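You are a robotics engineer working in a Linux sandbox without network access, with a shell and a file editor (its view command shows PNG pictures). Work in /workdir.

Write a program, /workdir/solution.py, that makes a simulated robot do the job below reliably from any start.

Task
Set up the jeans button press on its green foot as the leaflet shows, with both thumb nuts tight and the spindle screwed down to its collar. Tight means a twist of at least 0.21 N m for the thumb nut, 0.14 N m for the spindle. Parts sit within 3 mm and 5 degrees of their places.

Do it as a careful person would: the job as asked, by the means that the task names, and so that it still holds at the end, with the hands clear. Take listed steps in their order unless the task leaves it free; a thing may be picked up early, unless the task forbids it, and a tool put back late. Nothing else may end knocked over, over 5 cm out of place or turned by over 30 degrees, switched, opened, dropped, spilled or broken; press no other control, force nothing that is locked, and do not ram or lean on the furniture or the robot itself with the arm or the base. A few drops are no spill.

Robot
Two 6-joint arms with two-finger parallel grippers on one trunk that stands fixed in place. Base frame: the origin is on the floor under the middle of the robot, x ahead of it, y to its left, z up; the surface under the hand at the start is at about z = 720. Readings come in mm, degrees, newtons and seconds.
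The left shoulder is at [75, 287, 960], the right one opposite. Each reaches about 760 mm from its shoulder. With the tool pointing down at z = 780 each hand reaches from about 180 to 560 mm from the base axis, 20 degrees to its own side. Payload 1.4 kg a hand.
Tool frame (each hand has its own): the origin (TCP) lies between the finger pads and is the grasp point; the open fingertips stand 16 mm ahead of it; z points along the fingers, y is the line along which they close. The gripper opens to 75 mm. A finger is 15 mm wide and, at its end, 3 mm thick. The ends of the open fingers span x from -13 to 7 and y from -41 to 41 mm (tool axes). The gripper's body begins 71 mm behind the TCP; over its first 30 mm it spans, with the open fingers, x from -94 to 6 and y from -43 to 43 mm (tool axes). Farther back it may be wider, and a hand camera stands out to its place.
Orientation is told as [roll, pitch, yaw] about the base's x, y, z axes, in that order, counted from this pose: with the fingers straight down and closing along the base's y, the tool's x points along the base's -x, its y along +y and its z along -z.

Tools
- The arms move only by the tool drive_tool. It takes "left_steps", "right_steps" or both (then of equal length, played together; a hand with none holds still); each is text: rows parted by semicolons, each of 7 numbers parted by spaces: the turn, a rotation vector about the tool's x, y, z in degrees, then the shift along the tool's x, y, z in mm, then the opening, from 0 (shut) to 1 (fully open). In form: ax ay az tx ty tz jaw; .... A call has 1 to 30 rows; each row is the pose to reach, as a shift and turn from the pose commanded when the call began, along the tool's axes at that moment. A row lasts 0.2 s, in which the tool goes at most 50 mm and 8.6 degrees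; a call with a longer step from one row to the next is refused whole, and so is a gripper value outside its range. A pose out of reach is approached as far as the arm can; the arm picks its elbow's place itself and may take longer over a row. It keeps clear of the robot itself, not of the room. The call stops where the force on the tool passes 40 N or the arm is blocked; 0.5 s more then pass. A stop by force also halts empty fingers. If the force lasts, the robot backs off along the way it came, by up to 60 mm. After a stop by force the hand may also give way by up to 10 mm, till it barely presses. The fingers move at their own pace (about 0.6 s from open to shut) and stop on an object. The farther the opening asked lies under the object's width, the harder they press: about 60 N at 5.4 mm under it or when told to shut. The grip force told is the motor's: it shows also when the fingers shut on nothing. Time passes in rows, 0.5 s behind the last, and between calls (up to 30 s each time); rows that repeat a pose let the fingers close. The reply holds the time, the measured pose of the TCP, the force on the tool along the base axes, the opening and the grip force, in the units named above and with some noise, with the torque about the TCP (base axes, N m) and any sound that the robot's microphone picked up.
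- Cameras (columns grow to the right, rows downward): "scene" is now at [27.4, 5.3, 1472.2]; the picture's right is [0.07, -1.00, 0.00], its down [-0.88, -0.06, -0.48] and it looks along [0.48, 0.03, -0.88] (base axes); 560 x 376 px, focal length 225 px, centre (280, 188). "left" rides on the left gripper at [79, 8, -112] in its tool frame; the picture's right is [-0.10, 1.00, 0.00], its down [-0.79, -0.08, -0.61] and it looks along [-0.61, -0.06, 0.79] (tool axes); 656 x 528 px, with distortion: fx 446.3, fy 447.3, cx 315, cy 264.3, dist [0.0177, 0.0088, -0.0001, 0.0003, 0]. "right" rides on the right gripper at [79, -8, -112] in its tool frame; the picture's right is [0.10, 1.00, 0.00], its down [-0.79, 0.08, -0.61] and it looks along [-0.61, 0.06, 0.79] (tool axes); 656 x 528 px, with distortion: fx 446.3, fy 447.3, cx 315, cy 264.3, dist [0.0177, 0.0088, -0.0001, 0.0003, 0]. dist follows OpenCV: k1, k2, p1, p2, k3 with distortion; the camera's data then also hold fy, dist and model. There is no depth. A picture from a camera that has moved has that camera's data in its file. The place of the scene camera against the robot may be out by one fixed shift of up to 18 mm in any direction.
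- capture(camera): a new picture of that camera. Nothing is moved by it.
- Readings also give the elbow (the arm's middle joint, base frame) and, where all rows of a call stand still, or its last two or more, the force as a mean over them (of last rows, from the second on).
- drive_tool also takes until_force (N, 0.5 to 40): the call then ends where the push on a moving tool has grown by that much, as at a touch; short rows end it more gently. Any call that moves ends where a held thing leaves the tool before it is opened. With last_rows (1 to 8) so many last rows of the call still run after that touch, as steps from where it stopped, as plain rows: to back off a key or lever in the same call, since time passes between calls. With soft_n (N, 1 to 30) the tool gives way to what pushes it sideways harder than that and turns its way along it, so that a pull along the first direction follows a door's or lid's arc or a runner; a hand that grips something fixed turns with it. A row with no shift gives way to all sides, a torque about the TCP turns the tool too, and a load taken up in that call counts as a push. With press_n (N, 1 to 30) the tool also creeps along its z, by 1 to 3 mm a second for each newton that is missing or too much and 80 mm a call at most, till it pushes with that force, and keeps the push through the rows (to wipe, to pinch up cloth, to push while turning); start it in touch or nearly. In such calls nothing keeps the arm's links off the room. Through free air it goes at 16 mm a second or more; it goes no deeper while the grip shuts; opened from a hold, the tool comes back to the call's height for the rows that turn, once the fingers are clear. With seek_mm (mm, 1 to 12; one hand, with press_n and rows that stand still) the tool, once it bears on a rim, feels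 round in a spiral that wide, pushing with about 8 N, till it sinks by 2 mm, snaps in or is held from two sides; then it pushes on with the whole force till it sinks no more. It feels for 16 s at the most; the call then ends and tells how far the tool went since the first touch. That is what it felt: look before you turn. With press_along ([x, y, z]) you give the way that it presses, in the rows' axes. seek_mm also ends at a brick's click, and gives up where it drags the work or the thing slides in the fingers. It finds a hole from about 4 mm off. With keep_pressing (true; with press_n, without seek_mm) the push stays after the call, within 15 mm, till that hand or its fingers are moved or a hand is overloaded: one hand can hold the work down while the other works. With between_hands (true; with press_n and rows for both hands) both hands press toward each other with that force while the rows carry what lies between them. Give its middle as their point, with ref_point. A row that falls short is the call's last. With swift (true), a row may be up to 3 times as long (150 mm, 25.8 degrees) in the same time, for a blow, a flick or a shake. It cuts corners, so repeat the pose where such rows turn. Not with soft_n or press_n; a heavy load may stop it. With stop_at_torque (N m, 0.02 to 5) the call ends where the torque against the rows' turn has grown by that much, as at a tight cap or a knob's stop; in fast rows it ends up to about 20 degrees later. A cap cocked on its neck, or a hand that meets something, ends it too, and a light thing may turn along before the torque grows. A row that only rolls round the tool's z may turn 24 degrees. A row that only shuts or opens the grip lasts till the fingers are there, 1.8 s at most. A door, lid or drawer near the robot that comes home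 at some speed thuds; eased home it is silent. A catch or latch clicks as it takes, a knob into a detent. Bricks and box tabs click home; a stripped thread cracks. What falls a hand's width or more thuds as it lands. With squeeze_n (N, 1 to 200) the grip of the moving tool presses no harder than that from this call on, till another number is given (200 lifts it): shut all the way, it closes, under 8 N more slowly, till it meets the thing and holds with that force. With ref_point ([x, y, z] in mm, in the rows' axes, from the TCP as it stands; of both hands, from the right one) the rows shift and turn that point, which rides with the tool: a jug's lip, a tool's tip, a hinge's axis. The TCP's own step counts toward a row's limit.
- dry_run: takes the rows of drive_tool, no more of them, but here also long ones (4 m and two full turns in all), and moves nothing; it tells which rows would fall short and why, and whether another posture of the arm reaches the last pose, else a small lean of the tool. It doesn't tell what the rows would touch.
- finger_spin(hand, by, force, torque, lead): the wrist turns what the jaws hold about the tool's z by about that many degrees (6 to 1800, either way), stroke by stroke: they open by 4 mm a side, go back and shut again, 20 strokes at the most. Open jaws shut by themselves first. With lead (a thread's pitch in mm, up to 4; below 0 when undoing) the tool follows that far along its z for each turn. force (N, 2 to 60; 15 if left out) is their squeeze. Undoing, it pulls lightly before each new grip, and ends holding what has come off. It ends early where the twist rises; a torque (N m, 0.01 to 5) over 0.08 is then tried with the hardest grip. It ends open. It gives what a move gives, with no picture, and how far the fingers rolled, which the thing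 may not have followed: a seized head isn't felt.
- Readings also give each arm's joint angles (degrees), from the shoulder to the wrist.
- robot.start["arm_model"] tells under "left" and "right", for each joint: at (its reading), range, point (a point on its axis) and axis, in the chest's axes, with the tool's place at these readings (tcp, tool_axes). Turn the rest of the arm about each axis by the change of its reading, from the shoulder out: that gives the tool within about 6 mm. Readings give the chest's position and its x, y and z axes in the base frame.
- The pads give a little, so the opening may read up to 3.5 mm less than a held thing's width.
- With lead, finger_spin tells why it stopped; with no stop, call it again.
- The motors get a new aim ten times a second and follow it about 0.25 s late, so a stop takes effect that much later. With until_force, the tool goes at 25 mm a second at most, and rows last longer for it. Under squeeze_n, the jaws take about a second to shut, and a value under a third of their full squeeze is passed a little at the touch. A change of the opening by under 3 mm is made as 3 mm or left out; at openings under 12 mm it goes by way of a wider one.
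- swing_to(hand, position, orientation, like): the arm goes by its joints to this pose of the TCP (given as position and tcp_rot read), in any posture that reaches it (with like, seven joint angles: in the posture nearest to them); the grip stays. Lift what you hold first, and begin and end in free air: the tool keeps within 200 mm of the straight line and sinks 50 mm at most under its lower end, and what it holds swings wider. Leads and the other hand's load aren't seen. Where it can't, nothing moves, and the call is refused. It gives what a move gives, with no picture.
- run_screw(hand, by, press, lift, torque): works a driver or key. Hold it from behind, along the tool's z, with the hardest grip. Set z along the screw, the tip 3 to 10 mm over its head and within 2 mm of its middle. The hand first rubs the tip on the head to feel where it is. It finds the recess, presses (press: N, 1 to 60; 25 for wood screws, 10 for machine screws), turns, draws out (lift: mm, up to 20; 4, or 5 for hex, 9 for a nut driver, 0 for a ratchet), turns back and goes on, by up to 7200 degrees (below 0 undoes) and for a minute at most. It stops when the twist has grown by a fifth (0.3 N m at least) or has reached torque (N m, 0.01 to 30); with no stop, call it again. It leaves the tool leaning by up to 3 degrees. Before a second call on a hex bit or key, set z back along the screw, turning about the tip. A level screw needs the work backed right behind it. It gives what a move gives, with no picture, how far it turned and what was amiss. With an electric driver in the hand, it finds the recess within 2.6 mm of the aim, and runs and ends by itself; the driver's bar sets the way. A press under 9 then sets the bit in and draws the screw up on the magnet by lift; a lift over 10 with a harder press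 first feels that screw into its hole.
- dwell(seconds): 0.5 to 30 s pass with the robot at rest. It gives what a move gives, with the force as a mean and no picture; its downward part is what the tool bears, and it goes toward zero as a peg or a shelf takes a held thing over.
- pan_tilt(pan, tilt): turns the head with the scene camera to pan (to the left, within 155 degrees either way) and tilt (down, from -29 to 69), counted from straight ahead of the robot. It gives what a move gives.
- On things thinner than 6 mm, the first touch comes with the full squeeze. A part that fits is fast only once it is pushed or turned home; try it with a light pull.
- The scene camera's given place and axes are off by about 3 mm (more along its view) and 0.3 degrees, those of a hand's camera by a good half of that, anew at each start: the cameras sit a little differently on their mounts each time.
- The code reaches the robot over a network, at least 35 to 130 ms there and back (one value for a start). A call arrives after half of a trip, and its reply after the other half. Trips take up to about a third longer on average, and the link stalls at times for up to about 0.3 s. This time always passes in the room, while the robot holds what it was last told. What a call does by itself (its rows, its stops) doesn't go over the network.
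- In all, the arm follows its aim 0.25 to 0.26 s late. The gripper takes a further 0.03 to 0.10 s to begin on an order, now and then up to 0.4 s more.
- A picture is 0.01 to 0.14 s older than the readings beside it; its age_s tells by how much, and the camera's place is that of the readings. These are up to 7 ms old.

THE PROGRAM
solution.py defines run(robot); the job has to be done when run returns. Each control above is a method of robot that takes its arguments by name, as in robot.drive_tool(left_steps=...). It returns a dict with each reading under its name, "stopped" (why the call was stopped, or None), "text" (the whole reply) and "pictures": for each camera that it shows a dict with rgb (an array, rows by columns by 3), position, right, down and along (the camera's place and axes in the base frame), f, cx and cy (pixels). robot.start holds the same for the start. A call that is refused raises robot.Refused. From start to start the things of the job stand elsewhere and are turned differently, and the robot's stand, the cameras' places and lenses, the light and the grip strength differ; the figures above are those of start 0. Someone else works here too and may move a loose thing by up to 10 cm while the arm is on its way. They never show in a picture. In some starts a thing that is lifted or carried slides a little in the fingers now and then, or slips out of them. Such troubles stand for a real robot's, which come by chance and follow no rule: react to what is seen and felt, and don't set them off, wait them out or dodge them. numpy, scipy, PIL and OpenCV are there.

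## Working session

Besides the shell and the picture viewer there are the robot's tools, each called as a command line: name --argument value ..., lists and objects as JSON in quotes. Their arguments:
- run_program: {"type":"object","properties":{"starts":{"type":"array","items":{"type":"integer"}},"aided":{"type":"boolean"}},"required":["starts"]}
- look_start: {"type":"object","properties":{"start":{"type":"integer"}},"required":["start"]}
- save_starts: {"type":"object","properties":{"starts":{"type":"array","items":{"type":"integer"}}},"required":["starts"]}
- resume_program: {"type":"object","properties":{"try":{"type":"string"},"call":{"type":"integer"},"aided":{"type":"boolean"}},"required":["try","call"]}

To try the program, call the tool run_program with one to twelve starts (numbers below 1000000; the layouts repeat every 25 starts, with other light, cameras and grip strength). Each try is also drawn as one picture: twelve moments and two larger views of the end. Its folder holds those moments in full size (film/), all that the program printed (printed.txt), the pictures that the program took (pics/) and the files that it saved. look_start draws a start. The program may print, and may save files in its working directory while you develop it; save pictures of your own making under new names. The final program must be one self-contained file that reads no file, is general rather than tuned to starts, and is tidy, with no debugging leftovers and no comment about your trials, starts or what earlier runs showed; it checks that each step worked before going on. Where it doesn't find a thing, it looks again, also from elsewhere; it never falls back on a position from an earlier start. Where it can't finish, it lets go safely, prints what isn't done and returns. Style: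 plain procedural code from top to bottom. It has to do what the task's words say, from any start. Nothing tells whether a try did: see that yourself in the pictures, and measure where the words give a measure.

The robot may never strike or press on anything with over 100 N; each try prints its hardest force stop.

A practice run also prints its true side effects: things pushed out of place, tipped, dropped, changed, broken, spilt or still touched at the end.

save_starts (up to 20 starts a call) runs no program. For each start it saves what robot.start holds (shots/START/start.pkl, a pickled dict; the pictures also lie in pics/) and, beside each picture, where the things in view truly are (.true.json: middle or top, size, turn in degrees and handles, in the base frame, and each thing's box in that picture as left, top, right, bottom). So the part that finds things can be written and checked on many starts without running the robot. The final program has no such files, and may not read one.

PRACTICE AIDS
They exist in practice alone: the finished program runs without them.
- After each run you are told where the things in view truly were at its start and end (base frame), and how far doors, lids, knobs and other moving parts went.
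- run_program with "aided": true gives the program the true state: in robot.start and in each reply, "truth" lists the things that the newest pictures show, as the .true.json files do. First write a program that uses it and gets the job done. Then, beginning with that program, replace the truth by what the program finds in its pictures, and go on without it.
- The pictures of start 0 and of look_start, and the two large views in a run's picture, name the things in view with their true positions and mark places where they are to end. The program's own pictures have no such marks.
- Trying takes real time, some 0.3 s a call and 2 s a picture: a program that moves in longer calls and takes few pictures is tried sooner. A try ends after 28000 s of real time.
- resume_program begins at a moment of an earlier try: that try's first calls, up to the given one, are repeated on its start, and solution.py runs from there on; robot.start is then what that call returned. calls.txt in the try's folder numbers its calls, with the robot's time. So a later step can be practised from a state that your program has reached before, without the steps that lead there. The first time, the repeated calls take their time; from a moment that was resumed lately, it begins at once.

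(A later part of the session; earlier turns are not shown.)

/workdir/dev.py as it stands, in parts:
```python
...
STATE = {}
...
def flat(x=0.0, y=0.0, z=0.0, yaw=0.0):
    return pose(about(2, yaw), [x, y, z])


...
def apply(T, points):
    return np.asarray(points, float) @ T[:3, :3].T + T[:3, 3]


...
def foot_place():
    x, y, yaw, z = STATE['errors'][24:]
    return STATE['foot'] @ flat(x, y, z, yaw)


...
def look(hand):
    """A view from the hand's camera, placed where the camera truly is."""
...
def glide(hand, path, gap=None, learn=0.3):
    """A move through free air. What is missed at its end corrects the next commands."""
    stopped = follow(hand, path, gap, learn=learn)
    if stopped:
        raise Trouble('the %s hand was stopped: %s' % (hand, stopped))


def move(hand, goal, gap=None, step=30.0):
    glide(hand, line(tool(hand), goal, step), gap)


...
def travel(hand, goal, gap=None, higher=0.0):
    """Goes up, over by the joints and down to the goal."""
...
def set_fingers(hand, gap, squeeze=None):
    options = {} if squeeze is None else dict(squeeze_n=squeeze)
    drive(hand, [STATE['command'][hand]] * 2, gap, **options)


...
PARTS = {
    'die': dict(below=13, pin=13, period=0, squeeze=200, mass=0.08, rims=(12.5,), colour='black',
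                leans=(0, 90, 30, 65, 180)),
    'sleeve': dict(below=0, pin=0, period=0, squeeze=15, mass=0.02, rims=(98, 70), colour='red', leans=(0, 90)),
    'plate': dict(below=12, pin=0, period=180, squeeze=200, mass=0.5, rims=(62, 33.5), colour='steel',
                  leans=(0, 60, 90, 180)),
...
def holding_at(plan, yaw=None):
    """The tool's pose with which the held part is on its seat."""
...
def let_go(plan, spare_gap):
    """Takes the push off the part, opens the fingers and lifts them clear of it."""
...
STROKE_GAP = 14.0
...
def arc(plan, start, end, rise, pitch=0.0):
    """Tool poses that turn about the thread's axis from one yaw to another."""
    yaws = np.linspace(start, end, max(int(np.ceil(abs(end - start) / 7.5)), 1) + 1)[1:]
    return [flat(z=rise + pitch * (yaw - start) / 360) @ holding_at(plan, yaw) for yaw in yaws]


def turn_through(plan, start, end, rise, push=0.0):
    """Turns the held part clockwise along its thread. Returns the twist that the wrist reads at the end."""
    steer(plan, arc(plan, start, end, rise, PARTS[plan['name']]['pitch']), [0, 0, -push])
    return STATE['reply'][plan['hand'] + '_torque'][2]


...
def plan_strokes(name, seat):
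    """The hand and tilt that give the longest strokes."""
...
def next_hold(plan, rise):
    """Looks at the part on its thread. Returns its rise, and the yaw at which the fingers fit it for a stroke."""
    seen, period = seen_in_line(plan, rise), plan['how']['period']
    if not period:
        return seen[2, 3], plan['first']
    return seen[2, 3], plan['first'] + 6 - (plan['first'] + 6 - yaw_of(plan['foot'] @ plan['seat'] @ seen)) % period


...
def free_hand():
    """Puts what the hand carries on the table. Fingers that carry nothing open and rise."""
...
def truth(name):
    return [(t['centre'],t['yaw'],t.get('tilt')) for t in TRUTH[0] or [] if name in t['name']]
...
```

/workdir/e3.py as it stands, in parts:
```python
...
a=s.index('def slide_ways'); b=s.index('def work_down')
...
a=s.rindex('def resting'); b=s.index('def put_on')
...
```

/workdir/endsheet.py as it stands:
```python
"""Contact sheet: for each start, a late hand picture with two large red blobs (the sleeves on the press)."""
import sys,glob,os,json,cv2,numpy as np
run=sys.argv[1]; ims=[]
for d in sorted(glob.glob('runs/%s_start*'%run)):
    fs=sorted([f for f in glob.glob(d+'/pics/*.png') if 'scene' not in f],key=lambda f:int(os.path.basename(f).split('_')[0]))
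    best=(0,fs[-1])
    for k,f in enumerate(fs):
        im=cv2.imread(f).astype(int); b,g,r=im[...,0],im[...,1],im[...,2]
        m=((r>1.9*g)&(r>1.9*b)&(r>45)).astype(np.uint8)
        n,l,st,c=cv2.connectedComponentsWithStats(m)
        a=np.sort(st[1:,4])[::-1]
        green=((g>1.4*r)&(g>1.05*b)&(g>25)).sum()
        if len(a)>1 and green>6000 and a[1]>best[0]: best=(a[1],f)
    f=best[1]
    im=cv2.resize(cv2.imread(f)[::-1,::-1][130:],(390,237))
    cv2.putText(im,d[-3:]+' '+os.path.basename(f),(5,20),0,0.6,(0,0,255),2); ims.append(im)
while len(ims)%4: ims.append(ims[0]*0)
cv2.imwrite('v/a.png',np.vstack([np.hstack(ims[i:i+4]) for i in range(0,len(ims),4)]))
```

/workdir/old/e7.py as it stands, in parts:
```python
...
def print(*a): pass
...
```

View /workdir/v/a.png

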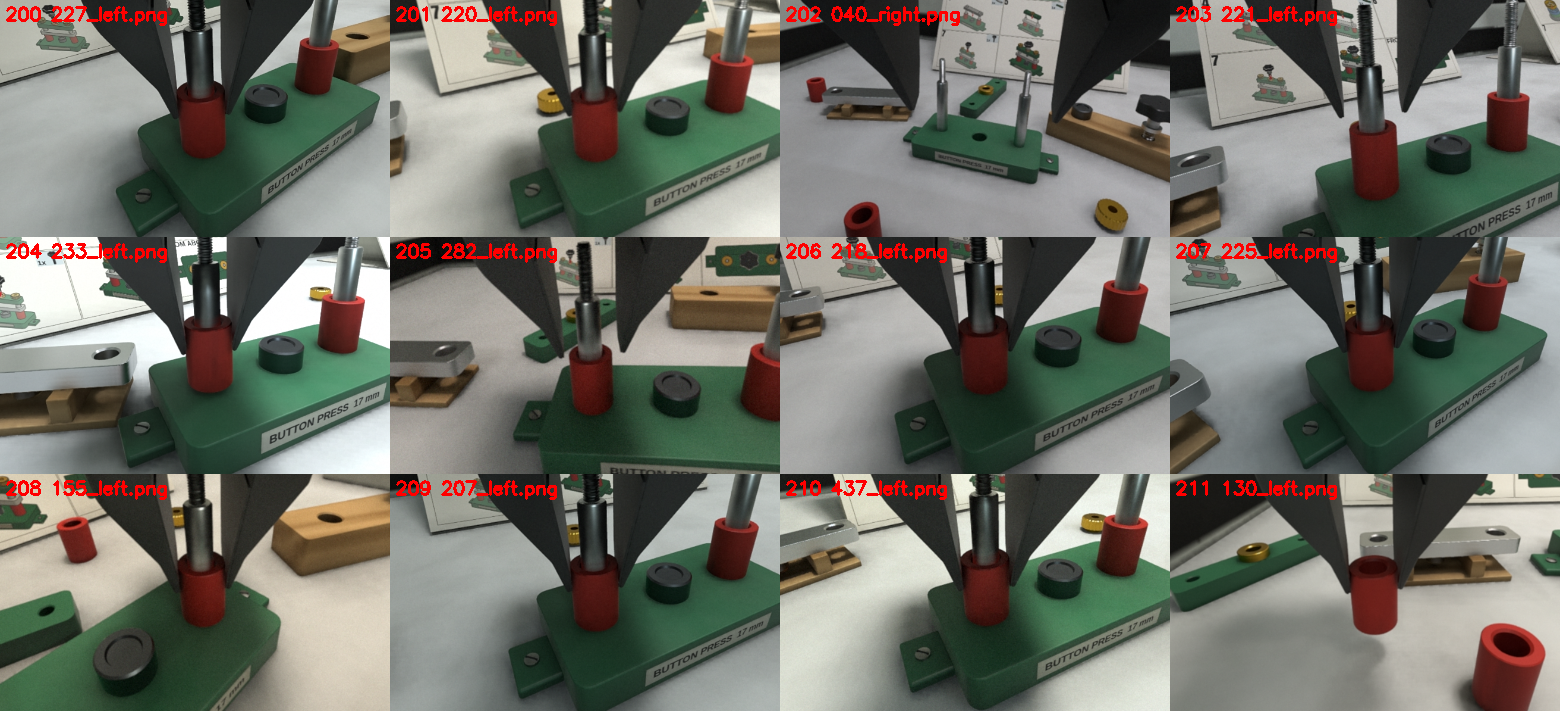

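```bash
cd /workdir && python3 - <<'EOF'
import glob,os,cv2,numpy as np
fs=sorted([f for f in glob.glob('runs/051_start211/pics/*.png') if 'scene' not in f],key=lambda f:int(os.path.basename(f).split('_')[0]))
fs=[f for f in fs if 205<int(os.path.basename(f).split('_')[0])<290]
fs=fs[::max(1,len(fs)//8)][:8]
ims=[]
for f in fs:
    im=cv2.resize(cv2.imread(f)[::-1,::-1][130:],(390,237)); cv2.putText(im,os.path.basename(f),(5,20),0,0.6,(0,0,255),2); ims.append(im)
while len(ims)%4: ims.append(ims[0]*0)
cv2.imwrite('v/a.png',np.vstack([np.hstack(ims[i:i+4]) for i in range(0,len(ims),4)]))
EOF
```

```text
(no output)
```

View /workdir/v/a.png

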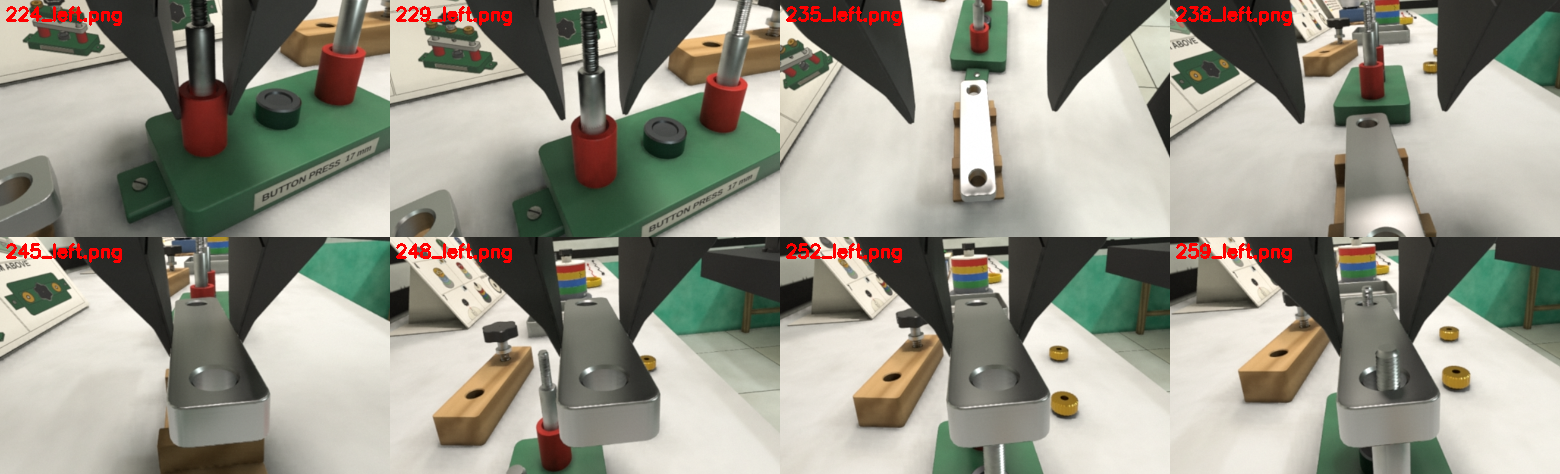

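run_program --starts '[212,213,214,215,216,217,218,219,220,221,223,224]'

```text
start 212: the program ran to its end; ended at 1261 s after 770 calls; force stops 0; side effects: none; picture: runs/052_start212/film.png
truly, at the start (base frame, mm): cup die middle [532.0, -6.0, 756.0], turned -54.0 degrees; punch plate middle [417.0, 386.0, 743.0], turned -57.0 degrees; bridge middle [335.0, 211.0, 733.0], turned 60.0 degrees; spring sleeve middle [466.0, 256.0, 738.0], turned -44.0 degrees; spring sleeve middle [342.0, 40.0, 738.0], turned 65.0 degrees; thumb nut middle [547.0, 117.0, 728.0], turned -13.0 degrees; thumb nut middle [409.0, -230.0, 728.0], turned 73.0 degrees; spindle middle [582.0, -74.0, 765.0], turned -54.0 degrees; die block middle [559.0, -42.0, 738.0], turned -54.0 degrees; plate rest middle [417.0, 386.0, 731.0], turned -57.0 degrees; scrap tray middle [417.0, -375.0, 737.0], turned -90.0 degrees
truly, at the end (base frame, mm): cup die middle [418.0, 100.0, 742.0], turned -12.0 degrees; punch plate middle [417.0, 100.0, 779.0], turned -90.0 degrees; bridge middle [418.0, 100.0, 825.0], turned 90.0 degrees; spring sleeve middle [418.0, 152.0, 760.0], turned -61.0 degrees; thumb nut middle [417.0, 48.0, 838.0], turned 52.0 degrees; thumb nut middle [417.0, 152.0, 838.0], turned 160.0 degrees; spindle middle [418.0, 100.0, 835.0], turned -10.0 degrees; clamp nut middle [407.0, -600.0, 869.0], turned -90.0 degrees; grader lid middle [407.0, -600.0, 844.0], turned -90.0 degrees; plate rest middle [417.0, 386.0, 731.0], turned -57.0 degrees; scrap tray middle [417.0, -375.0, 737.0], turned -90.0 degrees; red sieve middle [407.0, -600.0, 822.0], turned -90.0 degrees; cracked sieve middle [407.0, -600.0, 801.0], turned -90.0 degrees; blue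 sieve middle [407.0, -600.0, 780.0], turned -90.0 degrees; green sieve middle [407.0, -600.0, 759.0], turned -90.0 degrees
The press is set up.

start 213: the program ran to its end; ended at 1293 s after 778 calls; force stops 0; side effects: none; picture: runs/052_start213/film.png
truly, at the start (base frame, mm): cup die middle [519.0, -164.0, 756.0], turned -66.0 degrees; punch plate middle [537.0, 272.0, 743.0], turned -93.0 degrees; bridge middle [395.0, 134.0, 733.0], turned 124.0 degrees; spring sleeve middle [653.0, 222.0, 738.0], turned 39.0 degrees; thumb nut middle [664.0, 69.0, 728.0], turned 137.0 degrees; thumb nut middle [347.0, -175.0, 728.0], turned 110.0 degrees; spindle middle [554.0, -241.0, 765.0], turned -66.0 degrees; grader lid middle [507.0, -650.0, 844.0], turned -90.0 degrees; red sieve middle [507.0, -650.0, 822.0], turned -90.0 degrees; scrap tray middle [517.0, -425.0, 737.0], turned -90.0 degrees; cracked sieve middle [507.0, -650.0, 801.0], turned -90.0 degrees; blue sieve middle [507.0, -650.0, 780.0], turned -90.0 degrees; plate rest middle [537.0, 272.0, 731.0], turned -93.0 degrees; green sieve middle [507.0, -650.0, 759.0], turned -90.0 degrees; grader base middle [507.0, -650.0, 795.0], turned -90.0 degrees; die block middle [537.0, -205.0, 738.0], turned -66.0 degrees
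truly, at the end (base frame, mm): cup die middle [517.0, 50.0, 742.0], turned -20.0 degrees; punch plate middle [517.0, 50.0, 779.0], turned -90.0 degrees; bridge middle [517.0, 49.0, 825.0], turned 89.0 degrees; spring sleeve middle [517.0, -2.0, 760.0], turned 99.0 degrees; thumb nut middle [517.0, 102.0, 838.0], turned -171.0 degrees; thumb nut middle [517.0, -2.0, 838.0], turned 112.0 degrees; spindle middle [517.0, 49.0, 835.0], turned -20.0 degrees; scrap tray middle [517.0, -425.0, 737.0], turned -90.0 degrees; die block middle [535.0, -205.0, 738.0], turned -67.0 degrees; plate rest middle [536.0, 272.0, 731.0], turned -93.0 degrees
The press is set up.

start 214: the program ran to its end; ended at 1274 s after 758 calls; force stops 0; side effects: none; picture: runs/052_start214/film.png
truly, at the start (base frame, mm): cup die middle [441.0, -306.0, 756.0], turned -110.0 degrees; punch plate middle [617.0, 0.0, 743.0], turned -148.0 degrees; bridge middle [535.0, 81.0, 733.0], turned 62.0 degrees; spring sleeve middle [674.0, -120.0, 738.0], turned 168.0 degrees; spring sleeve middle [570.0, 223.0, 738.0], turned -18.0 degrees; thumb nut middle [349.0, -8.0, 728.0], turned 148.0 degrees; thumb nut middle [400.0, -80.0, 728.0], turned 176.0 degrees; spindle middle [411.0, -386.0, 765.0], turned -110.0 degrees; die block middle [425.0, -349.0, 738.0], turned -110.0 degrees; plate rest middle [617.0, 0.0, 731.0], turned -148.0 degrees; scrap tray middle [136.0, -454.0, 737.0], turned -135.0 degrees
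truly, at the end (base frame, mm): cup die middle [472.0, -118.0, 742.0], turned -155.0 degrees; punch plate middle [472.0, -119.0, 779.0], turned -135.0 degrees; bridge middle [472.0, -117.0, 825.0], turned 45.0 degrees; spring sleeve middle [435.0, -155.0, 760.0], turned 171.0 degrees; spring sleeve middle [509.0, -82.0, 760.0], turned -152.0 degrees; thumb nut middle [435.0, -155.0, 838.0], turned 180.0 degrees; thumb nut middle [508.0, -81.0, 838.0], turned 179.0 degrees; spindle middle [472.0, -117.0, 835.0], turned -95.0 degrees; die block middle [425.0, -348.0, 738.0], turned -110.0 degrees; scrap tray middle [136.0, -454.0, 737.0], turned -135.0 degrees
The press is set up.

start 215: the program ran to its end; ended at 1209 s after 725 calls; force stops 0; side effects: none; picture: runs/052_start215/film.png
truly, at the start (base frame, mm): cup die middle [597.0, -32.0, 756.0], turned -101.0 degrees; punch plate middle [418.0, 296.0, 743.0], turned -110.0 degrees; bridge middle [578.0, 209.0, 733.0], turned 81.0 degrees; spring sleeve middle [497.0, 1.0, 738.0], turned 22.0 degrees; spring sleeve middle [342.0, -68.0, 738.0], turned 179.0 degrees; thumb nut middle [401.0, -204.0, 728.0], turned -148.0 degrees; thumb nut middle [260.0, 77.0, 728.0], turned 89.0 degrees; spindle middle [580.0, -115.0, 765.0], turned -101.0 degrees; plate rest middle [418.0, 296.0, 731.0], turned -110.0 degrees; die block middle [588.0, -76.0, 738.0], turned -101.0 degrees
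truly, at the end (base frame, mm): cup die middle [417.0, 50.0, 742.0], turned -71.0 degrees; punch plate middle [416.0, 50.0, 779.0], turned 90.0 degrees; bridge middle [417.0, 49.0, 825.0], turned 90.0 degrees; spring sleeve middle [416.0, 102.0, 760.0], turned 22.0 degrees; spring sleeve middle [417.0, -2.0, 760.0], turned -178.0 degrees; thumb nut middle [417.0, -2.0, 838.0], turned -94.0 degrees; thumb nut middle [417.0, 102.0, 838.0], turned -171.0 degrees; spindle middle [417.0, 49.0, 835.0], turned -79.0 degrees; plate rest middle [417.0, 296.0, 731.0], turned -110.0 degrees; scrap tray middle [417.0, -425.0, 737.0], turned -90.0 degrees; clamp nut middle [407.0, -650.0, 869.0], turned -90.0 degrees; grader lid middle [407.0, -650.0, 844.0], turned -90.0 degrees; red sieve middle [407.0, -650.0, 822.0], turned -90.0 degrees; cracked sieve middle [407.0, -650.0, 801.0], turned -90.0 degrees
The press is set up.

start 216: the program ran to its end; ended at 1241 s after 734 calls; force stops 0; side effects: none; picture: runs/052_start216/film.png
truly, at the start (base frame, mm): cup die middle [502.0, -169.0, 756.0], turned -123.0 degrees; punch plate middle [581.0, 279.0, 743.0], turned -66.0 degrees; bridge middle [407.0, 300.0, 733.0], turned -101.0 degrees; spring sleeve middle [634.0, 111.0, 738.0], turned -32.0 degrees; spring sleeve middle [345.0, -20.0, 738.0], turned 144.0 degrees; thumb nut middle [589.0, 22.0, 728.0], turned 22.0 degrees; thumb nut middle [303.0, -157.0, 728.0], turned 49.0 degrees; spindle middle [456.0, -241.0, 765.0], turned -123.0 degrees; die block middle [478.0, -207.0, 738.0], turned -123.0 degrees; plate rest middle [581.0, 279.0, 731.0], turned -66.0 degrees; scrap tray middle [467.0, -425.0, 737.0], turned -90.0 degrees
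truly, at the end (base frame, mm): cup die middle [467.0, 50.0, 742.0], turned -140.0 degrees; punch plate middle [467.0, 49.0, 779.0], turned -90.0 degrees; bridge middle [467.0, 49.0, 825.0], turned 90.0 degrees; spring sleeve middle [467.0, 102.0, 760.0], turned -40.0 degrees; spring sleeve middle [467.0, -2.0, 760.0], turned 144.0 degrees; thumb nut middle [467.0, 102.0, 838.0], turned 97.0 degrees; thumb nut middle [467.0, -2.0, 838.0], turned 48.0 degrees; spindle middle [467.0, 49.0, 835.0], turned -80.0 degrees; scrap tray middle [467.0, -425.0, 737.0], turned -90.0 degrees; die block middle [476.0, -207.0, 738.0], turned -122.0 degrees; clamp nut middle [457.0, -650.0, 869.0], turned -90.0 degrees; grader lid middle [457.0, -650.0, 844.0], turned -90.0 degrees
The press is set up.

start 217: the program ran to its end; ended at 1330 s after 798 calls; force stops 0; side effects: none; picture: runs/052_start217/film.png
truly, at the start (base frame, mm): cup die middle [557.0, -127.0, 756.0], turned -119.0 degrees; punch plate middle [563.0, 167.0, 743.0], turned -115.0 degrees; bridge middle [354.0, 372.0, 733.0], turned 162.0 degrees; spring sleeve middle [360.0, 167.0, 738.0], turned 7.0 degrees; spring sleeve middle [256.0, 151.0, 738.0], turned -122.0 degrees; thumb nut middle [263.0, 77.0, 728.0], turned -78.0 degrees; thumb nut middle [527.0, -14.0, 728.0], turned -79.0 degrees; spindle middle [516.0, -202.0, 765.0], turned -119.0 degrees; clamp nut middle [407.0, -650.0, 869.0], turned -90.0 degrees; scrap tray middle [417.0, -425.0, 737.0], turned -90.0 degrees; grader lid middle [407.0, -650.0, 844.0], turned -90.0 degrees; red sieve middle [407.0, -650.0, 822.0], turned -90.0 degrees; cracked sieve middle [407.0, -650.0, 801.0], turned -90.0 degrees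; blue sieve middle [407.0, -650.0, 780.0], turned -90.0 degrees; green sieve middle [407.0, -650.0, 759.0], turned -90.0 degrees; plate rest middle [563.0, 167.0, 731.0], turned -115.0 degrees
truly, at the end (base frame, mm): cup die middle [417.0, 50.0, 742.0], turned -140.0 degrees; punch plate middle [418.0, 50.0, 779.0], turned 90.0 degrees; bridge middle [418.0, 49.0, 825.0], turned 90.0 degrees; spring sleeve middle [417.0, 102.0, 760.0], turned -163.0 degrees; thumb nut middle [417.0, -2.0, 838.0], turned -102.0 degrees; thumb nut middle [417.0, 102.0, 838.0], turned 12.0 degrees; spindle middle [418.0, 49.0, 835.0], turned -80.0 degrees; scrap tray middle [417.0, -425.0, 737.0], turned -90.0 degrees; clamp nut middle [407.0, -650.0, 869.0], turned -90.0 degrees; grader lid middle [407.0, -650.0, 844.0], turned -90.0 degrees; red sieve middle [407.0, -650.0, 822.0], turned -90.0 degrees; cracked sieve middle [407.0, -650.0, 801.0], turned -90.0 degrees
The press is set up.

start 218: the program ran to its end; ended at 1275 s after 772 calls; force stops 0; side effects: none; picture: runs/052_start218/film.png
truly, at the start (base frame, mm): cup die middle [597.0, -94.0, 756.0], turned -111.0 degrees; punch plate middle [622.0, 262.0, 743.0], turned -77.0 degrees; bridge middle [484.0, 335.0, 733.0], turned 87.0 degrees; spring sleeve middle [360.0, 363.0, 738.0], turned -34.0 degrees; spring sleeve middle [429.0, 40.0, 738.0], turned -114.0 degrees; thumb nut middle [372.0, 173.0, 728.0], turned 82.0 degrees; thumb nut middle [345.0, 91.0, 728.0], turned -102.0 degrees; spindle middle [567.0, -174.0, 765.0], turned -111.0 degrees; die block middle [581.0, -136.0, 738.0], turned -111.0 degrees
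truly, at the end (base frame, mm): cup die middle [517.0, 100.0, 742.0], turned -71.0 degrees; punch plate middle [518.0, 100.0, 779.0], turned -90.0 degrees; bridge middle [517.0, 99.0, 825.0], turned -89.0 degrees; spring sleeve middle [518.0, 152.0, 760.0], turned -64.0 degrees; spring sleeve middle [517.0, 48.0, 760.0], turned -105.0 degrees; thumb nut middle [517.0, 152.0, 838.0], turned 128.0 degrees; thumb nut middle [517.0, 48.0, 838.0], turned -56.0 degrees; spindle middle [517.0, 99.0, 835.0], turned -94.0 degrees; clamp nut middle [507.0, -600.0, 869.0], turned -90.0 degrees; grader lid middle [507.0, -600.0, 844.0], turned -90.0 degrees; scrap tray middle [517.0, -375.0, 737.0], turned -90.0 degrees; red sieve middle [507.0, -600.0, 822.0], turned -90.0 degrees; cracked sieve middle [507.0, -600.0, 801.0], turned -90.0 degrees
The plate: the left hand was stopped: a pose is out of reach.
The nut: it is not where it was seen.
The press is set up.

start 219: the program ran to its end; ended at 1367 s after 820 calls; force stops 0; side effects: none; picture: runs/052_start219/film.png
truly, at the start (base frame, mm): cup die middle [399.0, -35.0, 756.0], turned -79.0 degrees; punch plate middle [631.0, 272.0, 743.0], turned -89.0 degrees; bridge middle [428.0, 392.0, 733.0], turned -134.0 degrees; spring sleeve middle [369.0, 210.0, 738.0], turned -168.0 degrees; spring sleeve middle [319.0, 349.0, 738.0], turned -88.0 degrees; thumb nut middle [564.0, 67.0, 728.0], turned -119.0 degrees; thumb nut middle [530.0, -120.0, 728.0], turned 167.0 degrees; spindle middle [415.0, -119.0, 765.0], turned -79.0 degrees; die block middle [408.0, -80.0, 738.0], turned -79.0 degrees; plate rest middle [631.0, 272.0, 731.0], turned -89.0 degrees
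truly, at the end (base frame, mm): cup die middle [467.0, 100.0, 742.0], turned -30.0 degrees; punch plate middle [468.0, 100.0, 779.0], turned -90.0 degrees; bridge middle [467.0, 99.0, 825.0], turned 90.0 degrees; spring sleeve middle [467.0, 48.0, 760.0], turned -175.0 degrees; spring sleeve middle [467.0, 152.0, 760.0], turned -65.0 degrees; thumb nut middle [467.0, 152.0, 838.0], turned -17.0 degrees; thumb nut middle [467.0, 48.0, 838.0], turned -145.0 degrees; spindle middle [467.0, 99.0, 835.0], turned -31.0 degrees; clamp nut middle [457.0, -600.0, 869.0], turned -90.0 degrees; scrap tray middle [467.0, -375.0, 737.0], turned -90.0 degrees; grader lid middle [457.0, -600.0, 844.0], turned -90.0 degrees; red sieve middle [457.0, -600.0, 822.0], turned -90.0 degrees; cracked sieve middle [457.0, -600.0, 801.0], turned -90.0 degrees; blue sieve middle [457.0, -600.0, 780.0], turned -90.0 degrees; die block middle [407.0, -78.0, 738.0], turned -79.0 degrees
The sleeve: it is not where it was seen.
The bridge: the left hand was stopped: stopped in row 4 (left hand): the held thing left the tool; the commanded pose is now the measured one.
The nut: it is nowhere to be seen.
The press is set up.

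start 220: the program ran to its end; ended at 1347 s after 789 calls; force stops 0; side effects: none; picture: runs/052_start220/film.png
truly, at the start (base frame, mm): cup die middle [651.0, -124.0, 756.0], turned -68.0 degrees; punch plate middle [668.0, 276.0, 743.0], turned -55.0 degrees; bridge middle [429.0, 257.0, 733.0], turned -163.0 degrees; spring sleeve middle [428.0, 118.0, 738.0], turned -118.0 degrees; spring sleeve middle [361.0, 329.0, 738.0], turned 70.0 degrees; thumb nut middle [450.0, -50.0, 728.0], turned -122.0 degrees; thumb nut middle [518.0, -103.0, 728.0], turned -105.0 degrees; spindle middle [684.0, -203.0, 765.0], turned -68.0 degrees; clamp nut middle [507.0, -650.0, 869.0], turned -90.0 degrees; grader lid middle [507.0, -650.0, 844.0], turned -90.0 degrees; scrap tray middle [517.0, -425.0, 737.0], turned -90.0 degrees; red sieve middle [507.0, -650.0, 822.0], turned -90.0 degrees; cracked sieve middle [507.0, -650.0, 801.0], turned -90.0 degrees; blue sieve middle [507.0, -650.0, 780.0], turned -90.0 degrees; green sieve middle [507.0, -650.0, 759.0], turned -90.0 degrees; grader base middle [507.0, -650.0, 795.0], turned -90.0 degrees
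truly, at the end (base frame, mm): cup die middle [517.0, 49.0, 742.0], turned -78.0 degrees; punch plate middle [517.0, 50.0, 779.0], turned -90.0 degrees; bridge middle [517.0, 49.0, 825.0], turned 91.0 degrees; spring sleeve middle [517.0, -3.0, 760.0], turned -142.0 degrees; spring sleeve middle [517.0, 102.0, 760.0], turned 42.0 degrees; thumb nut middle [517.0, 102.0, 838.0], turned -88.0 degrees; thumb nut middle [517.0, -2.0, 838.0], turned -66.0 degrees; spindle middle [517.0, 49.0, 835.0], turned -20.0 degrees; scrap tray middle [517.0, -425.0, 737.0], turned -90.0 degrees; clamp nut middle [507.0, -650.0, 869.0], turned -90.0 degrees
The press is set up.

start 221: the program ran to its end; ended at 1225 s after 719 calls; force stops 0; side effects: none; picture: runs/052_start221/film.png
truly, at the start (base frame, mm): cup die middle [501.0, -78.0, 756.0], turned -76.0 degrees; punch plate middle [413.0, 347.0, 743.0], turned -58.0 degrees; bridge middle [547.0, 197.0, 733.0], turned 162.0 degrees; spring sleeve middle [516.0, 57.0, 738.0], turned -145.0 degrees; spring sleeve middle [429.0, -73.0, 738.0], turned 118.0 degrees; thumb nut middle [322.0, -116.0, 728.0], turned 0.0 degrees; thumb nut middle [606.0, 3.0, 728.0], turned 35.0 degrees; spindle middle [522.0, -160.0, 765.0], turned -76.0 degrees; plate rest middle [413.0, 347.0, 731.0], turned -58.0 degrees; die block middle [512.0, -121.0, 738.0], turned -76.0 degrees; scrap tray middle [417.0, -375.0, 737.0], turned -90.0 degrees
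truly, at the end (base frame, mm): cup die middle [418.0, 100.0, 742.0], turned -100.0 degrees; punch plate middle [417.0, 100.0, 779.0], turned -90.0 degrees; bridge middle [417.0, 99.0, 825.0], turned 90.0 degrees; spring sleeve middle [417.0, 152.0, 760.0], turned -135.0 degrees; spring sleeve middle [417.0, 48.0, 760.0], turned 126.0 degrees; thumb nut middle [417.0, 48.0, 838.0], turned 56.0 degrees; thumb nut middle [417.0, 152.0, 838.0], turned 99.0 degrees; spindle middle [417.0, 99.0, 835.0], turned -70.0 degrees; clamp nut middle [407.0, -600.0, 869.0], turned -90.0 degrees; grader lid middle [407.0, -600.0, 844.0], turned -90.0 degrees; scrap tray middle [417.0, -375.0, 737.0], turned -90.0 degrees; plate rest middle [413.0, 347.0, 731.0], turned -58.0 degrees; red sieve middle [407.0, -600.0, 822.0], turned -90.0 degrees; cracked sieve middle [407.0, -600.0, 801.0], turned -90.0 degrees; blue sieve middle [407.0, -600.0, 780.0], turned -90.0 degrees; green sieve middle [407.0, -600.0, 759.0], turned -90.0 degrees
The press is set up.

start 223: the program ran to its end; ended at 1309 s after 778 calls; force stops 0; side effects: none; picture: runs/052_start223/film.png
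truly, at the start (base frame, mm): cup die middle [439.0, -239.0, 756.0], turned -124.0 degrees; punch plate middle [692.0, 27.0, 743.0], turned -145.0 degrees; bridge middle [613.0, 163.0, 733.0], turned 175.0 degrees; spring sleeve middle [393.0, 112.0, 738.0], turned 95.0 degrees; spring sleeve middle [513.0, 90.0, 738.0], turned 2.0 degrees; thumb nut middle [596.0, -113.0, 728.0], turned 51.0 degrees; thumb nut middle [364.0, -43.0, 728.0], turned -96.0 degrees; spindle middle [391.0, -309.0, 765.0], turned -124.0 degrees; die block middle [414.0, -276.0, 738.0], turned -124.0 degrees; scrap tray middle [136.0, -383.0, 737.0], turned -135.0 degrees
truly, at the end (base frame, mm): cup die middle [472.0, -47.0, 742.0], turned 174.0 degrees; punch plate middle [472.0, -47.0, 779.0], turned -135.0 degrees; bridge middle [472.0, -46.0, 825.0], turned -135.0 degrees; spring sleeve middle [434.0, -84.0, 760.0], turned 75.0 degrees; spring sleeve middle [508.0, -11.0, 760.0], turned -3.0 degrees; thumb nut middle [508.0, -11.0, 838.0], turned 73.0 degrees; thumb nut middle [435.0, -84.0, 838.0], turned -66.0 degrees; spindle middle [472.0, -46.0, 835.0], turned -85.0 degrees; die block middle [414.0, -276.0, 738.0], turned -124.0 degrees; scrap tray middle [136.0, -383.0, 737.0], turned -135.0 degrees; clamp nut middle [-30.0, -535.0, 869.0], turned -135.0 degrees
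The press is set up.

start 224: the program ran to its end; ended at 1389 s after 807 calls; force stops 0; side effects: none; picture: runs/052_start224/film.png
truly, at the start (base frame, mm): cup die middle [371.0, -341.0, 756.0], turned -133.0 degrees; punch plate middle [752.0, -54.0, 743.0], turned -172.0 degrees; bridge middle [451.0, 99.0, 733.0], turned -158.0 degrees; spring sleeve middle [756.0, 102.0, 738.0], turned 6.0 degrees; spring sleeve middle [624.0, -82.0, 738.0], turned -149.0 degrees; thumb nut middle [364.0, -91.0, 728.0], turned -78.0 degrees; thumb nut middle [493.0, -236.0, 728.0], turned 40.0 degrees; spindle middle [313.0, -404.0, 765.0], turned -133.0 degrees; die block middle [340.0, -374.0, 738.0], turned -133.0 degrees; scrap tray middle [136.0, -454.0, 737.0], turned -135.0 degrees; leaflet middle [633.0, -374.0, 853.0], turned -141.0 degrees
truly, at the end (base frame, mm): cup die middle [472.0, -118.0, 742.0], turned 160.0 degrees; punch plate middle [472.0, -118.0, 779.0], turned -135.0 degrees; bridge middle [472.0, -117.0, 825.0], turned -135.0 degrees; spring sleeve middle [509.0, -81.0, 760.0], turned -19.0 degrees; spring sleeve middle [436.0, -155.0, 760.0], turned -145.0 degrees; thumb nut middle [508.0, -81.0, 838.0], turned -58.0 degrees; thumb nut middle [435.0, -155.0, 838.0], turned 110.0 degrees; spindle middle [472.0, -117.0, 835.0], turned -35.0 degrees; die block middle [339.0, -374.0, 738.0], turned -132.0 degrees; scrap tray middle [136.0, -454.0, 737.0], turned -135.0 degrees; leaflet middle [633.0, -374.0, 853.0], turned -141.0 degrees
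The nut: it is not in the fingers.
The press is set up.
```

```bash
cd /workdir; cat build.py; cat src/z_debug.py; cat x18.py | head -40; grep -n "def steer" -A32 src/*.py | cut -d- -f3- | head -60; grep -n "def let_go" -A16 src/*.py | cut -d- -f3-
```

```text
import glob,sys,re,pickle,zlib,base64
def source(final=False,extra=(),saved=''):
    fs=sorted(glob.glob('/workdir/src/[a-y]_*.py')); t=''.join(open(f).read() for f in fs)
    if final: t=''.join(l for l in t.splitlines(True) if not l.rstrip().endswith('#D'))
    else: t+=open('/workdir/src/z_debug.py').read()+saved+''.join(open(e).read() for e in extra)
    return t
if __name__=='__main__':
    final='final' in sys.argv; saved=''
    for a in sys.argv[1:]:
        if a.startswith('at='):
            run,call=a[3:].split(':'); d=(glob.glob('/workdir/runs/'+run)+sorted(glob.glob('/workdir/runs/'+run+'*')))[0]; L=pickle.load(open(d+'/log.pkl','rb'))
            S=L.get('snaps',{}).get(int(call)); S=pickle.loads(S) if S else L['state']
            S['distance']={k:m.clip(0,255).astype('uint8') for k,m in (L['state'].get('distance') or dict(zip(('thing','tall','edge'),L['state']['surroundings']+L['state']['surroundings'][:1]))).items()}
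            saved='\nSAVED=(%s,%r)\n'%(call,base64.b64encode(zlib.compress(pickle.dumps(S))))
    t=source(final,[a for a in sys.argv[1:] if a.endswith('.py')],saved)
    open('/workdir/solution.py','w').write(t); open('/workdir/dev.py','w').write(source()); compile(t,'s','exec'); print(len(t.splitlines()),'lines')

import pickle, time, zlib
np.set_printoptions(precision=1, suppress=True, linewidth=220)
def drawn(view, scale=1, last=9):
    im=np.clip(view['rgb'][:,:,::-1],0,255).astype(np.uint8); im=cv2.resize(im,None,fx=scale,fy=scale,interpolation=cv2.INTER_CUBIC)
    cs,_=cv2.findContours(cv2.resize(view['hidden'],None,fx=scale,fy=scale),cv2.RETR_LIST,cv2.CHAIN_APPROX_NONE); cv2.drawContours(im,cs,-1,(255,128,0),1)
    for T,M,good in view.get('drawn',[])[-last:]:
        uv=(project(view,apply(T,M['points']))+.5)*scale-.5
        for p,g in zip(uv,good): cv2.circle(im,tuple(int(round(x)) for x in p),1,(0,255,255) if g else (255,0,255),-1)
    return im[::-1,::-1].copy()
import copy, traceback
KEPT=[]; DEBUG=open('debug.txt','a',buffering=1) if __name__!='dev' else None
def say(*a):
    print('[%d %.0f]'%(CALLS[0],STATE['reply']['time_s']),*[round(float(x),2) if isinstance(x,(float,np.floating)) else ({k:round(float(v),2) if isinstance(v,(float,np.floating)) else v for k,v in x.items()} if isinstance(x,dict) else x) for x in a],file=DEBUG)
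SNAPS={}; CALLS=[0]; TRACE=[]; TRUTH=[None]; RAW=[None]
def trace(hand,options):
    r=STATE['reply']; TRACE.append(dict(call=CALLS[0],hand=hand,cmd=STATE['command'][hand].copy(),read=read_pose(hand),tool=tool(hand),options=options,F=r[hand+'_wrist_force'],T=r[hand+'_torque'],gap=gap_of(hand),grip=r[hand+'_gripper_force'],stopped=r['stopped'],t=r['time_s'],text=extra(r)))
    if 'sound' in r['text'] or 'heard' in r['text']: say('   SOUND',extra(r))
def rep(plan, tag):
    h = plan['hand']; r = STATE['reply']
    say(tag, 'rise', rise_of(plan), 'xy', (tool(h) @ plan['held'])[:2, 3] - (plan['foot'] @ plan['seat'])[:2, 3], 'lag', lag(h), 'T', r[h + '_torque'][2], 'F', r[h + '_wrist_force'][2], 'gap', gap_of(h), r[h + '_gripper_force'])
def extra(r):
    return ' | '.join(l for l in r['text'].splitlines() if not l.startswith(('time_s','left_','right_','chest','head pan')))
def restore(robot):
    import zlib,base64
    STATE.clear(); STATE.update(pickle.loads(zlib.decompress(base64.b64decode(SAVED[1])))); CALLS[0]=SAVED[0]
    STATE.update(robot=robot,reply=robot.start,clouds={}); STATE.setdefault('strain',{h:np.zeros(6) for h in SIDE}); STATE['distance']={k:m.astype(float) for k,m in STATE['distance'].items()}
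def truth(name):
    return [(t['centre'],t['yaw'],t.get('tilt')) for t in TRUTH[0] or [] if name in t['name']]
def keep(hand,view):
    KEPT.append(dict(call=CALLS[0],hand=hand,raw={k:x for k,x in RAW[0].items() if k!='rgb'},truth=TRUTH[0],gap=gap_of(hand) if hand in SIDE else 0,camera=view['camera'],tool=view.get('tool'),joints=view.get('joints'),drawn=view.setdefault('drawn',[]),hidden=zlib.compress(np.packbits(view['hidden']).tobytes())))
class Spy:
    def __init__(s,r): s.r=r; s.start=r.start; s.Refused=r.Refused
    def __getattr__(s,n):
        def f(**k):
            SNAPS[CALLS[0]]=pickle.dumps({a:v for a,v in STATE.items() if a not in('robot','reply','clouds','distance')})
            out=getattr(s.r,n)(**k); CALLS[0]+=1
            if n=='capture': RAW[0]=out['pictures'][k['camera']]; TRUTH[0]=out.get('truth')
            return out
        return f
def snapshot():
    return copy.deepcopy({k:v for k,v in STATE.items() if k not in('robot','reply','clouds')})
def debug_run(f):
    def g(robot):
        try: f(Spy(robot))
        except Exception: print(traceback.format_exc()[-160:]); say(traceback.format_exc()[-1200:])
        pickle.dump(dict(snaps=SNAPS,trace=TRACE,state=snapshot(),views=KEPT),open('log.pkl','wb'))
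    return g
run=debug_run(run)


def lag(hand):
    return joints(hand, STATE['command'][hand]) - joints(hand, read_pose(hand))
def run(robot):
    restore(robot); h='right'
    for tilt,roll in ((62,0),(72,0),(72,25),(72,-25)):
        R=aim(0,tilt)@about(2,roll); ball=(R@[89,0,-122])[2]-21
        T=pose(R,[620,-270,TABLE-ball+12]); travel(h,T,44); out=[]
        for k in range(1,15):
            G=flat(z=-2.5*k)@T
            if (G[2,3]<TABLE+22): break
            follow(h,[flat(z=1.2)@G,G]); U=tool(h)
            out.append('%.1f/%.1f/%.1f'%(G[2,3]-TABLE,U[2,3]-TABLE,apply(U,[89,0,-122])[2]-21-TABLE))
        print(tilt,roll,' '.join(out)); V=look(h)
        follow(h,line(tool(h),T,5))
run=debug_run(run)
src/j_put.py:93:def steer(plan, path, force=(0, 0, 0)):
    stopped = follow(plan['hand'], path, force=force)
    if stopped or not holds(plan):
        raise Trouble(stopped or 'it has slipped out of the fingers')


def sink(plan, rise):
    """Goes down toward rise over the seat, in short steps, until it is blocked."""
    start = rise_of(plan)
    levels = np.linspace(start, rise, int(np.ceil(max(start - rise, 1) / 5.5)) + 1)
    for high, low in zip(levels, levels[1:]):
        steer(plan, [flat(z=z) @ holding_at(plan) for z in np.linspace(high, low, 4)[1:]])
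        if rise_of(plan) > low + 4:
            break
    rep(plan, '  sunk to %d' % rise)  #D


def leaning(plan, way, lean, along, rise, yaw=0.0):
    """The tool's pose with which the part leans toward way about its mouth, which lies along way from its seat."""
    T = holding_at(plan)
    mouth = apply(T, mouth_of(plan))
    R = turn(lean * np.cross([0, 0, 1], way)) @ about(2, yaw)
    return pose(R, mouth + along * way + [0, 0, rise]) @ flat(*-mouth) @ T


def resting(name):
    """How high the part comes to rest over its seat before it is turned."""
    return THREAD if 'pitch' in PARTS[name] else 0.0


def slide_ways(plan, rim):
    """The ways in which the part may lean to slide. Best are roomy ones along the view, where pictures tell least."""
    rated, long = [], is_long(plan['name'])
src/j_put.py:186:def let_go(plan, spare_gap):
    """Takes the push off the part, opens the fingers and lifts them clear of it."""
    hand = plan['hand']
    STATE['load'][hand] = 0.0
    follow(hand, [tool(hand)])
    set_fingers(hand, plan['how']['width'] + spare_gap)
    STATE['plan'] = None
    move(hand, raised(hand, tool(hand), tool(hand)[2, 3] + 25), step=10)


def set_down(plan):
    """Puts the held part on the table. It will be looked for there."""
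    name, hand, down = plan['name'], plan['hand'], plan['down']
    carry(plan, flat(z=30) @ down)
    in_hand(look(hand), plan, 2)
    down = flat(z=TABLE - lowest(name, down @ plan['held'])) @ down
    come_down(hand, flat(z=7) @ down, tolerance=3, tries=2)
```

```bash
cd /workdir && sed -i 's/if len(a)>1 and green>6000 and a\[1\]>best\[0\]/if len(a)>1 and green>25000 and a[1]>best[0]/' endsheet.py && python3 endsheet.py 052
```

```text
(no output)
```

View /workdir/v/a.png

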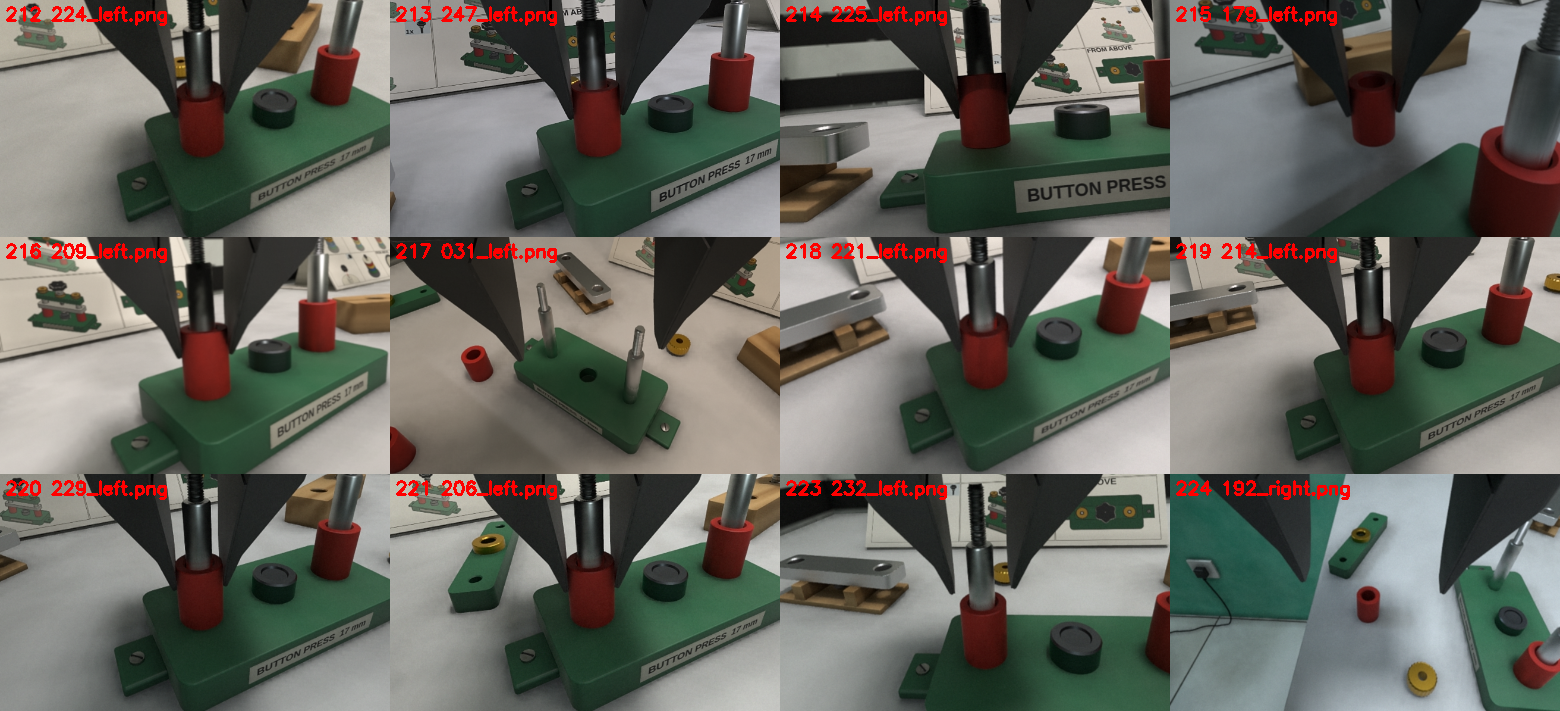

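```bash
cd /workdir && cat > x19.py <<'EOF'

plain_fit = fit_part
def undo(name, seat):
    plan, part = plan_strokes(name, seat), PARTS[name]
    hand, gap = plan['hand'], plan['how']['width'] + STROKE_GAP
    travel(hand, flat(z=25) @ holding_at(plan), gap)
    rise, start = next_hold(plan, 0)
    yaw = start - 60
    glide(hand, arc(plan, plan['first'], yaw - 6, 25))
    move(hand, flat(z=rise) @ holding_at(plan, yaw - 6), step=8)
    glide(hand, arc(plan, yaw - 6, yaw, rise))
    free = STATE['reply'][hand + '_torque'][2]
    STATE['plan'] = plan
    set_fingers(hand, 0, 200 if name == 'nut' else 30)
    out = []
    for k in range(18):
        w = turn_through(plan, yaw, yaw + 2.5, rise)
        yaw += 2.5
        look(hand)
        at = apply(foot_place() @ seat, [0, 0, 0])
        t = [t for t in truth(name) if np.hypot(*(np.array(t[0])[:2] - at[:2])) < 15]
        out.append('%.2f@%s' % (-w, '%.0f' % t[0][1] if t else '?'))
    print('UNDO', name, hand, plan['tilt'], 'free %.2f' % -free, ' '.join(out))
    let_go(plan, STROKE_GAP)
def fit_part(name, seat):
    plain_fit(name, seat)
    if 'pitch' in PARTS[name]:
        try: undo(name, seat)
        except Trouble as t:
            print('undo trouble', t); free_hand()
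EOF
python3 build.py x19.py && python3 - <<'EOF'
import glob,os,cv2,numpy as np
fs=sorted([f for f in glob.glob('runs/052_start217/pics/*.png') if 'scene' not in f],key=lambda f:int(os.path.basename(f).split('_')[0]))
fs=[f for f in fs if 225<int(os.path.basename(f).split('_')[0])<330]
fs=fs[::max(1,len(fs)//8)][:8]
ims=[]
for f in fs:
    im=cv2.resize(cv2.imread(f)[::-1,::-1][130:],(390,237)); cv2.putText(im,os.path.basename(f),(5,20),0,0.6,(0,0,255),2); ims.append(im)
while len(ims)%4: ims.append(ims[0]*0)
cv2.imwrite('v/a.png',np.vstack([np.hstack(ims[i:i+4]) for i in range(0,len(ims),4)]))
EOF
```

```text
2264 lines
```

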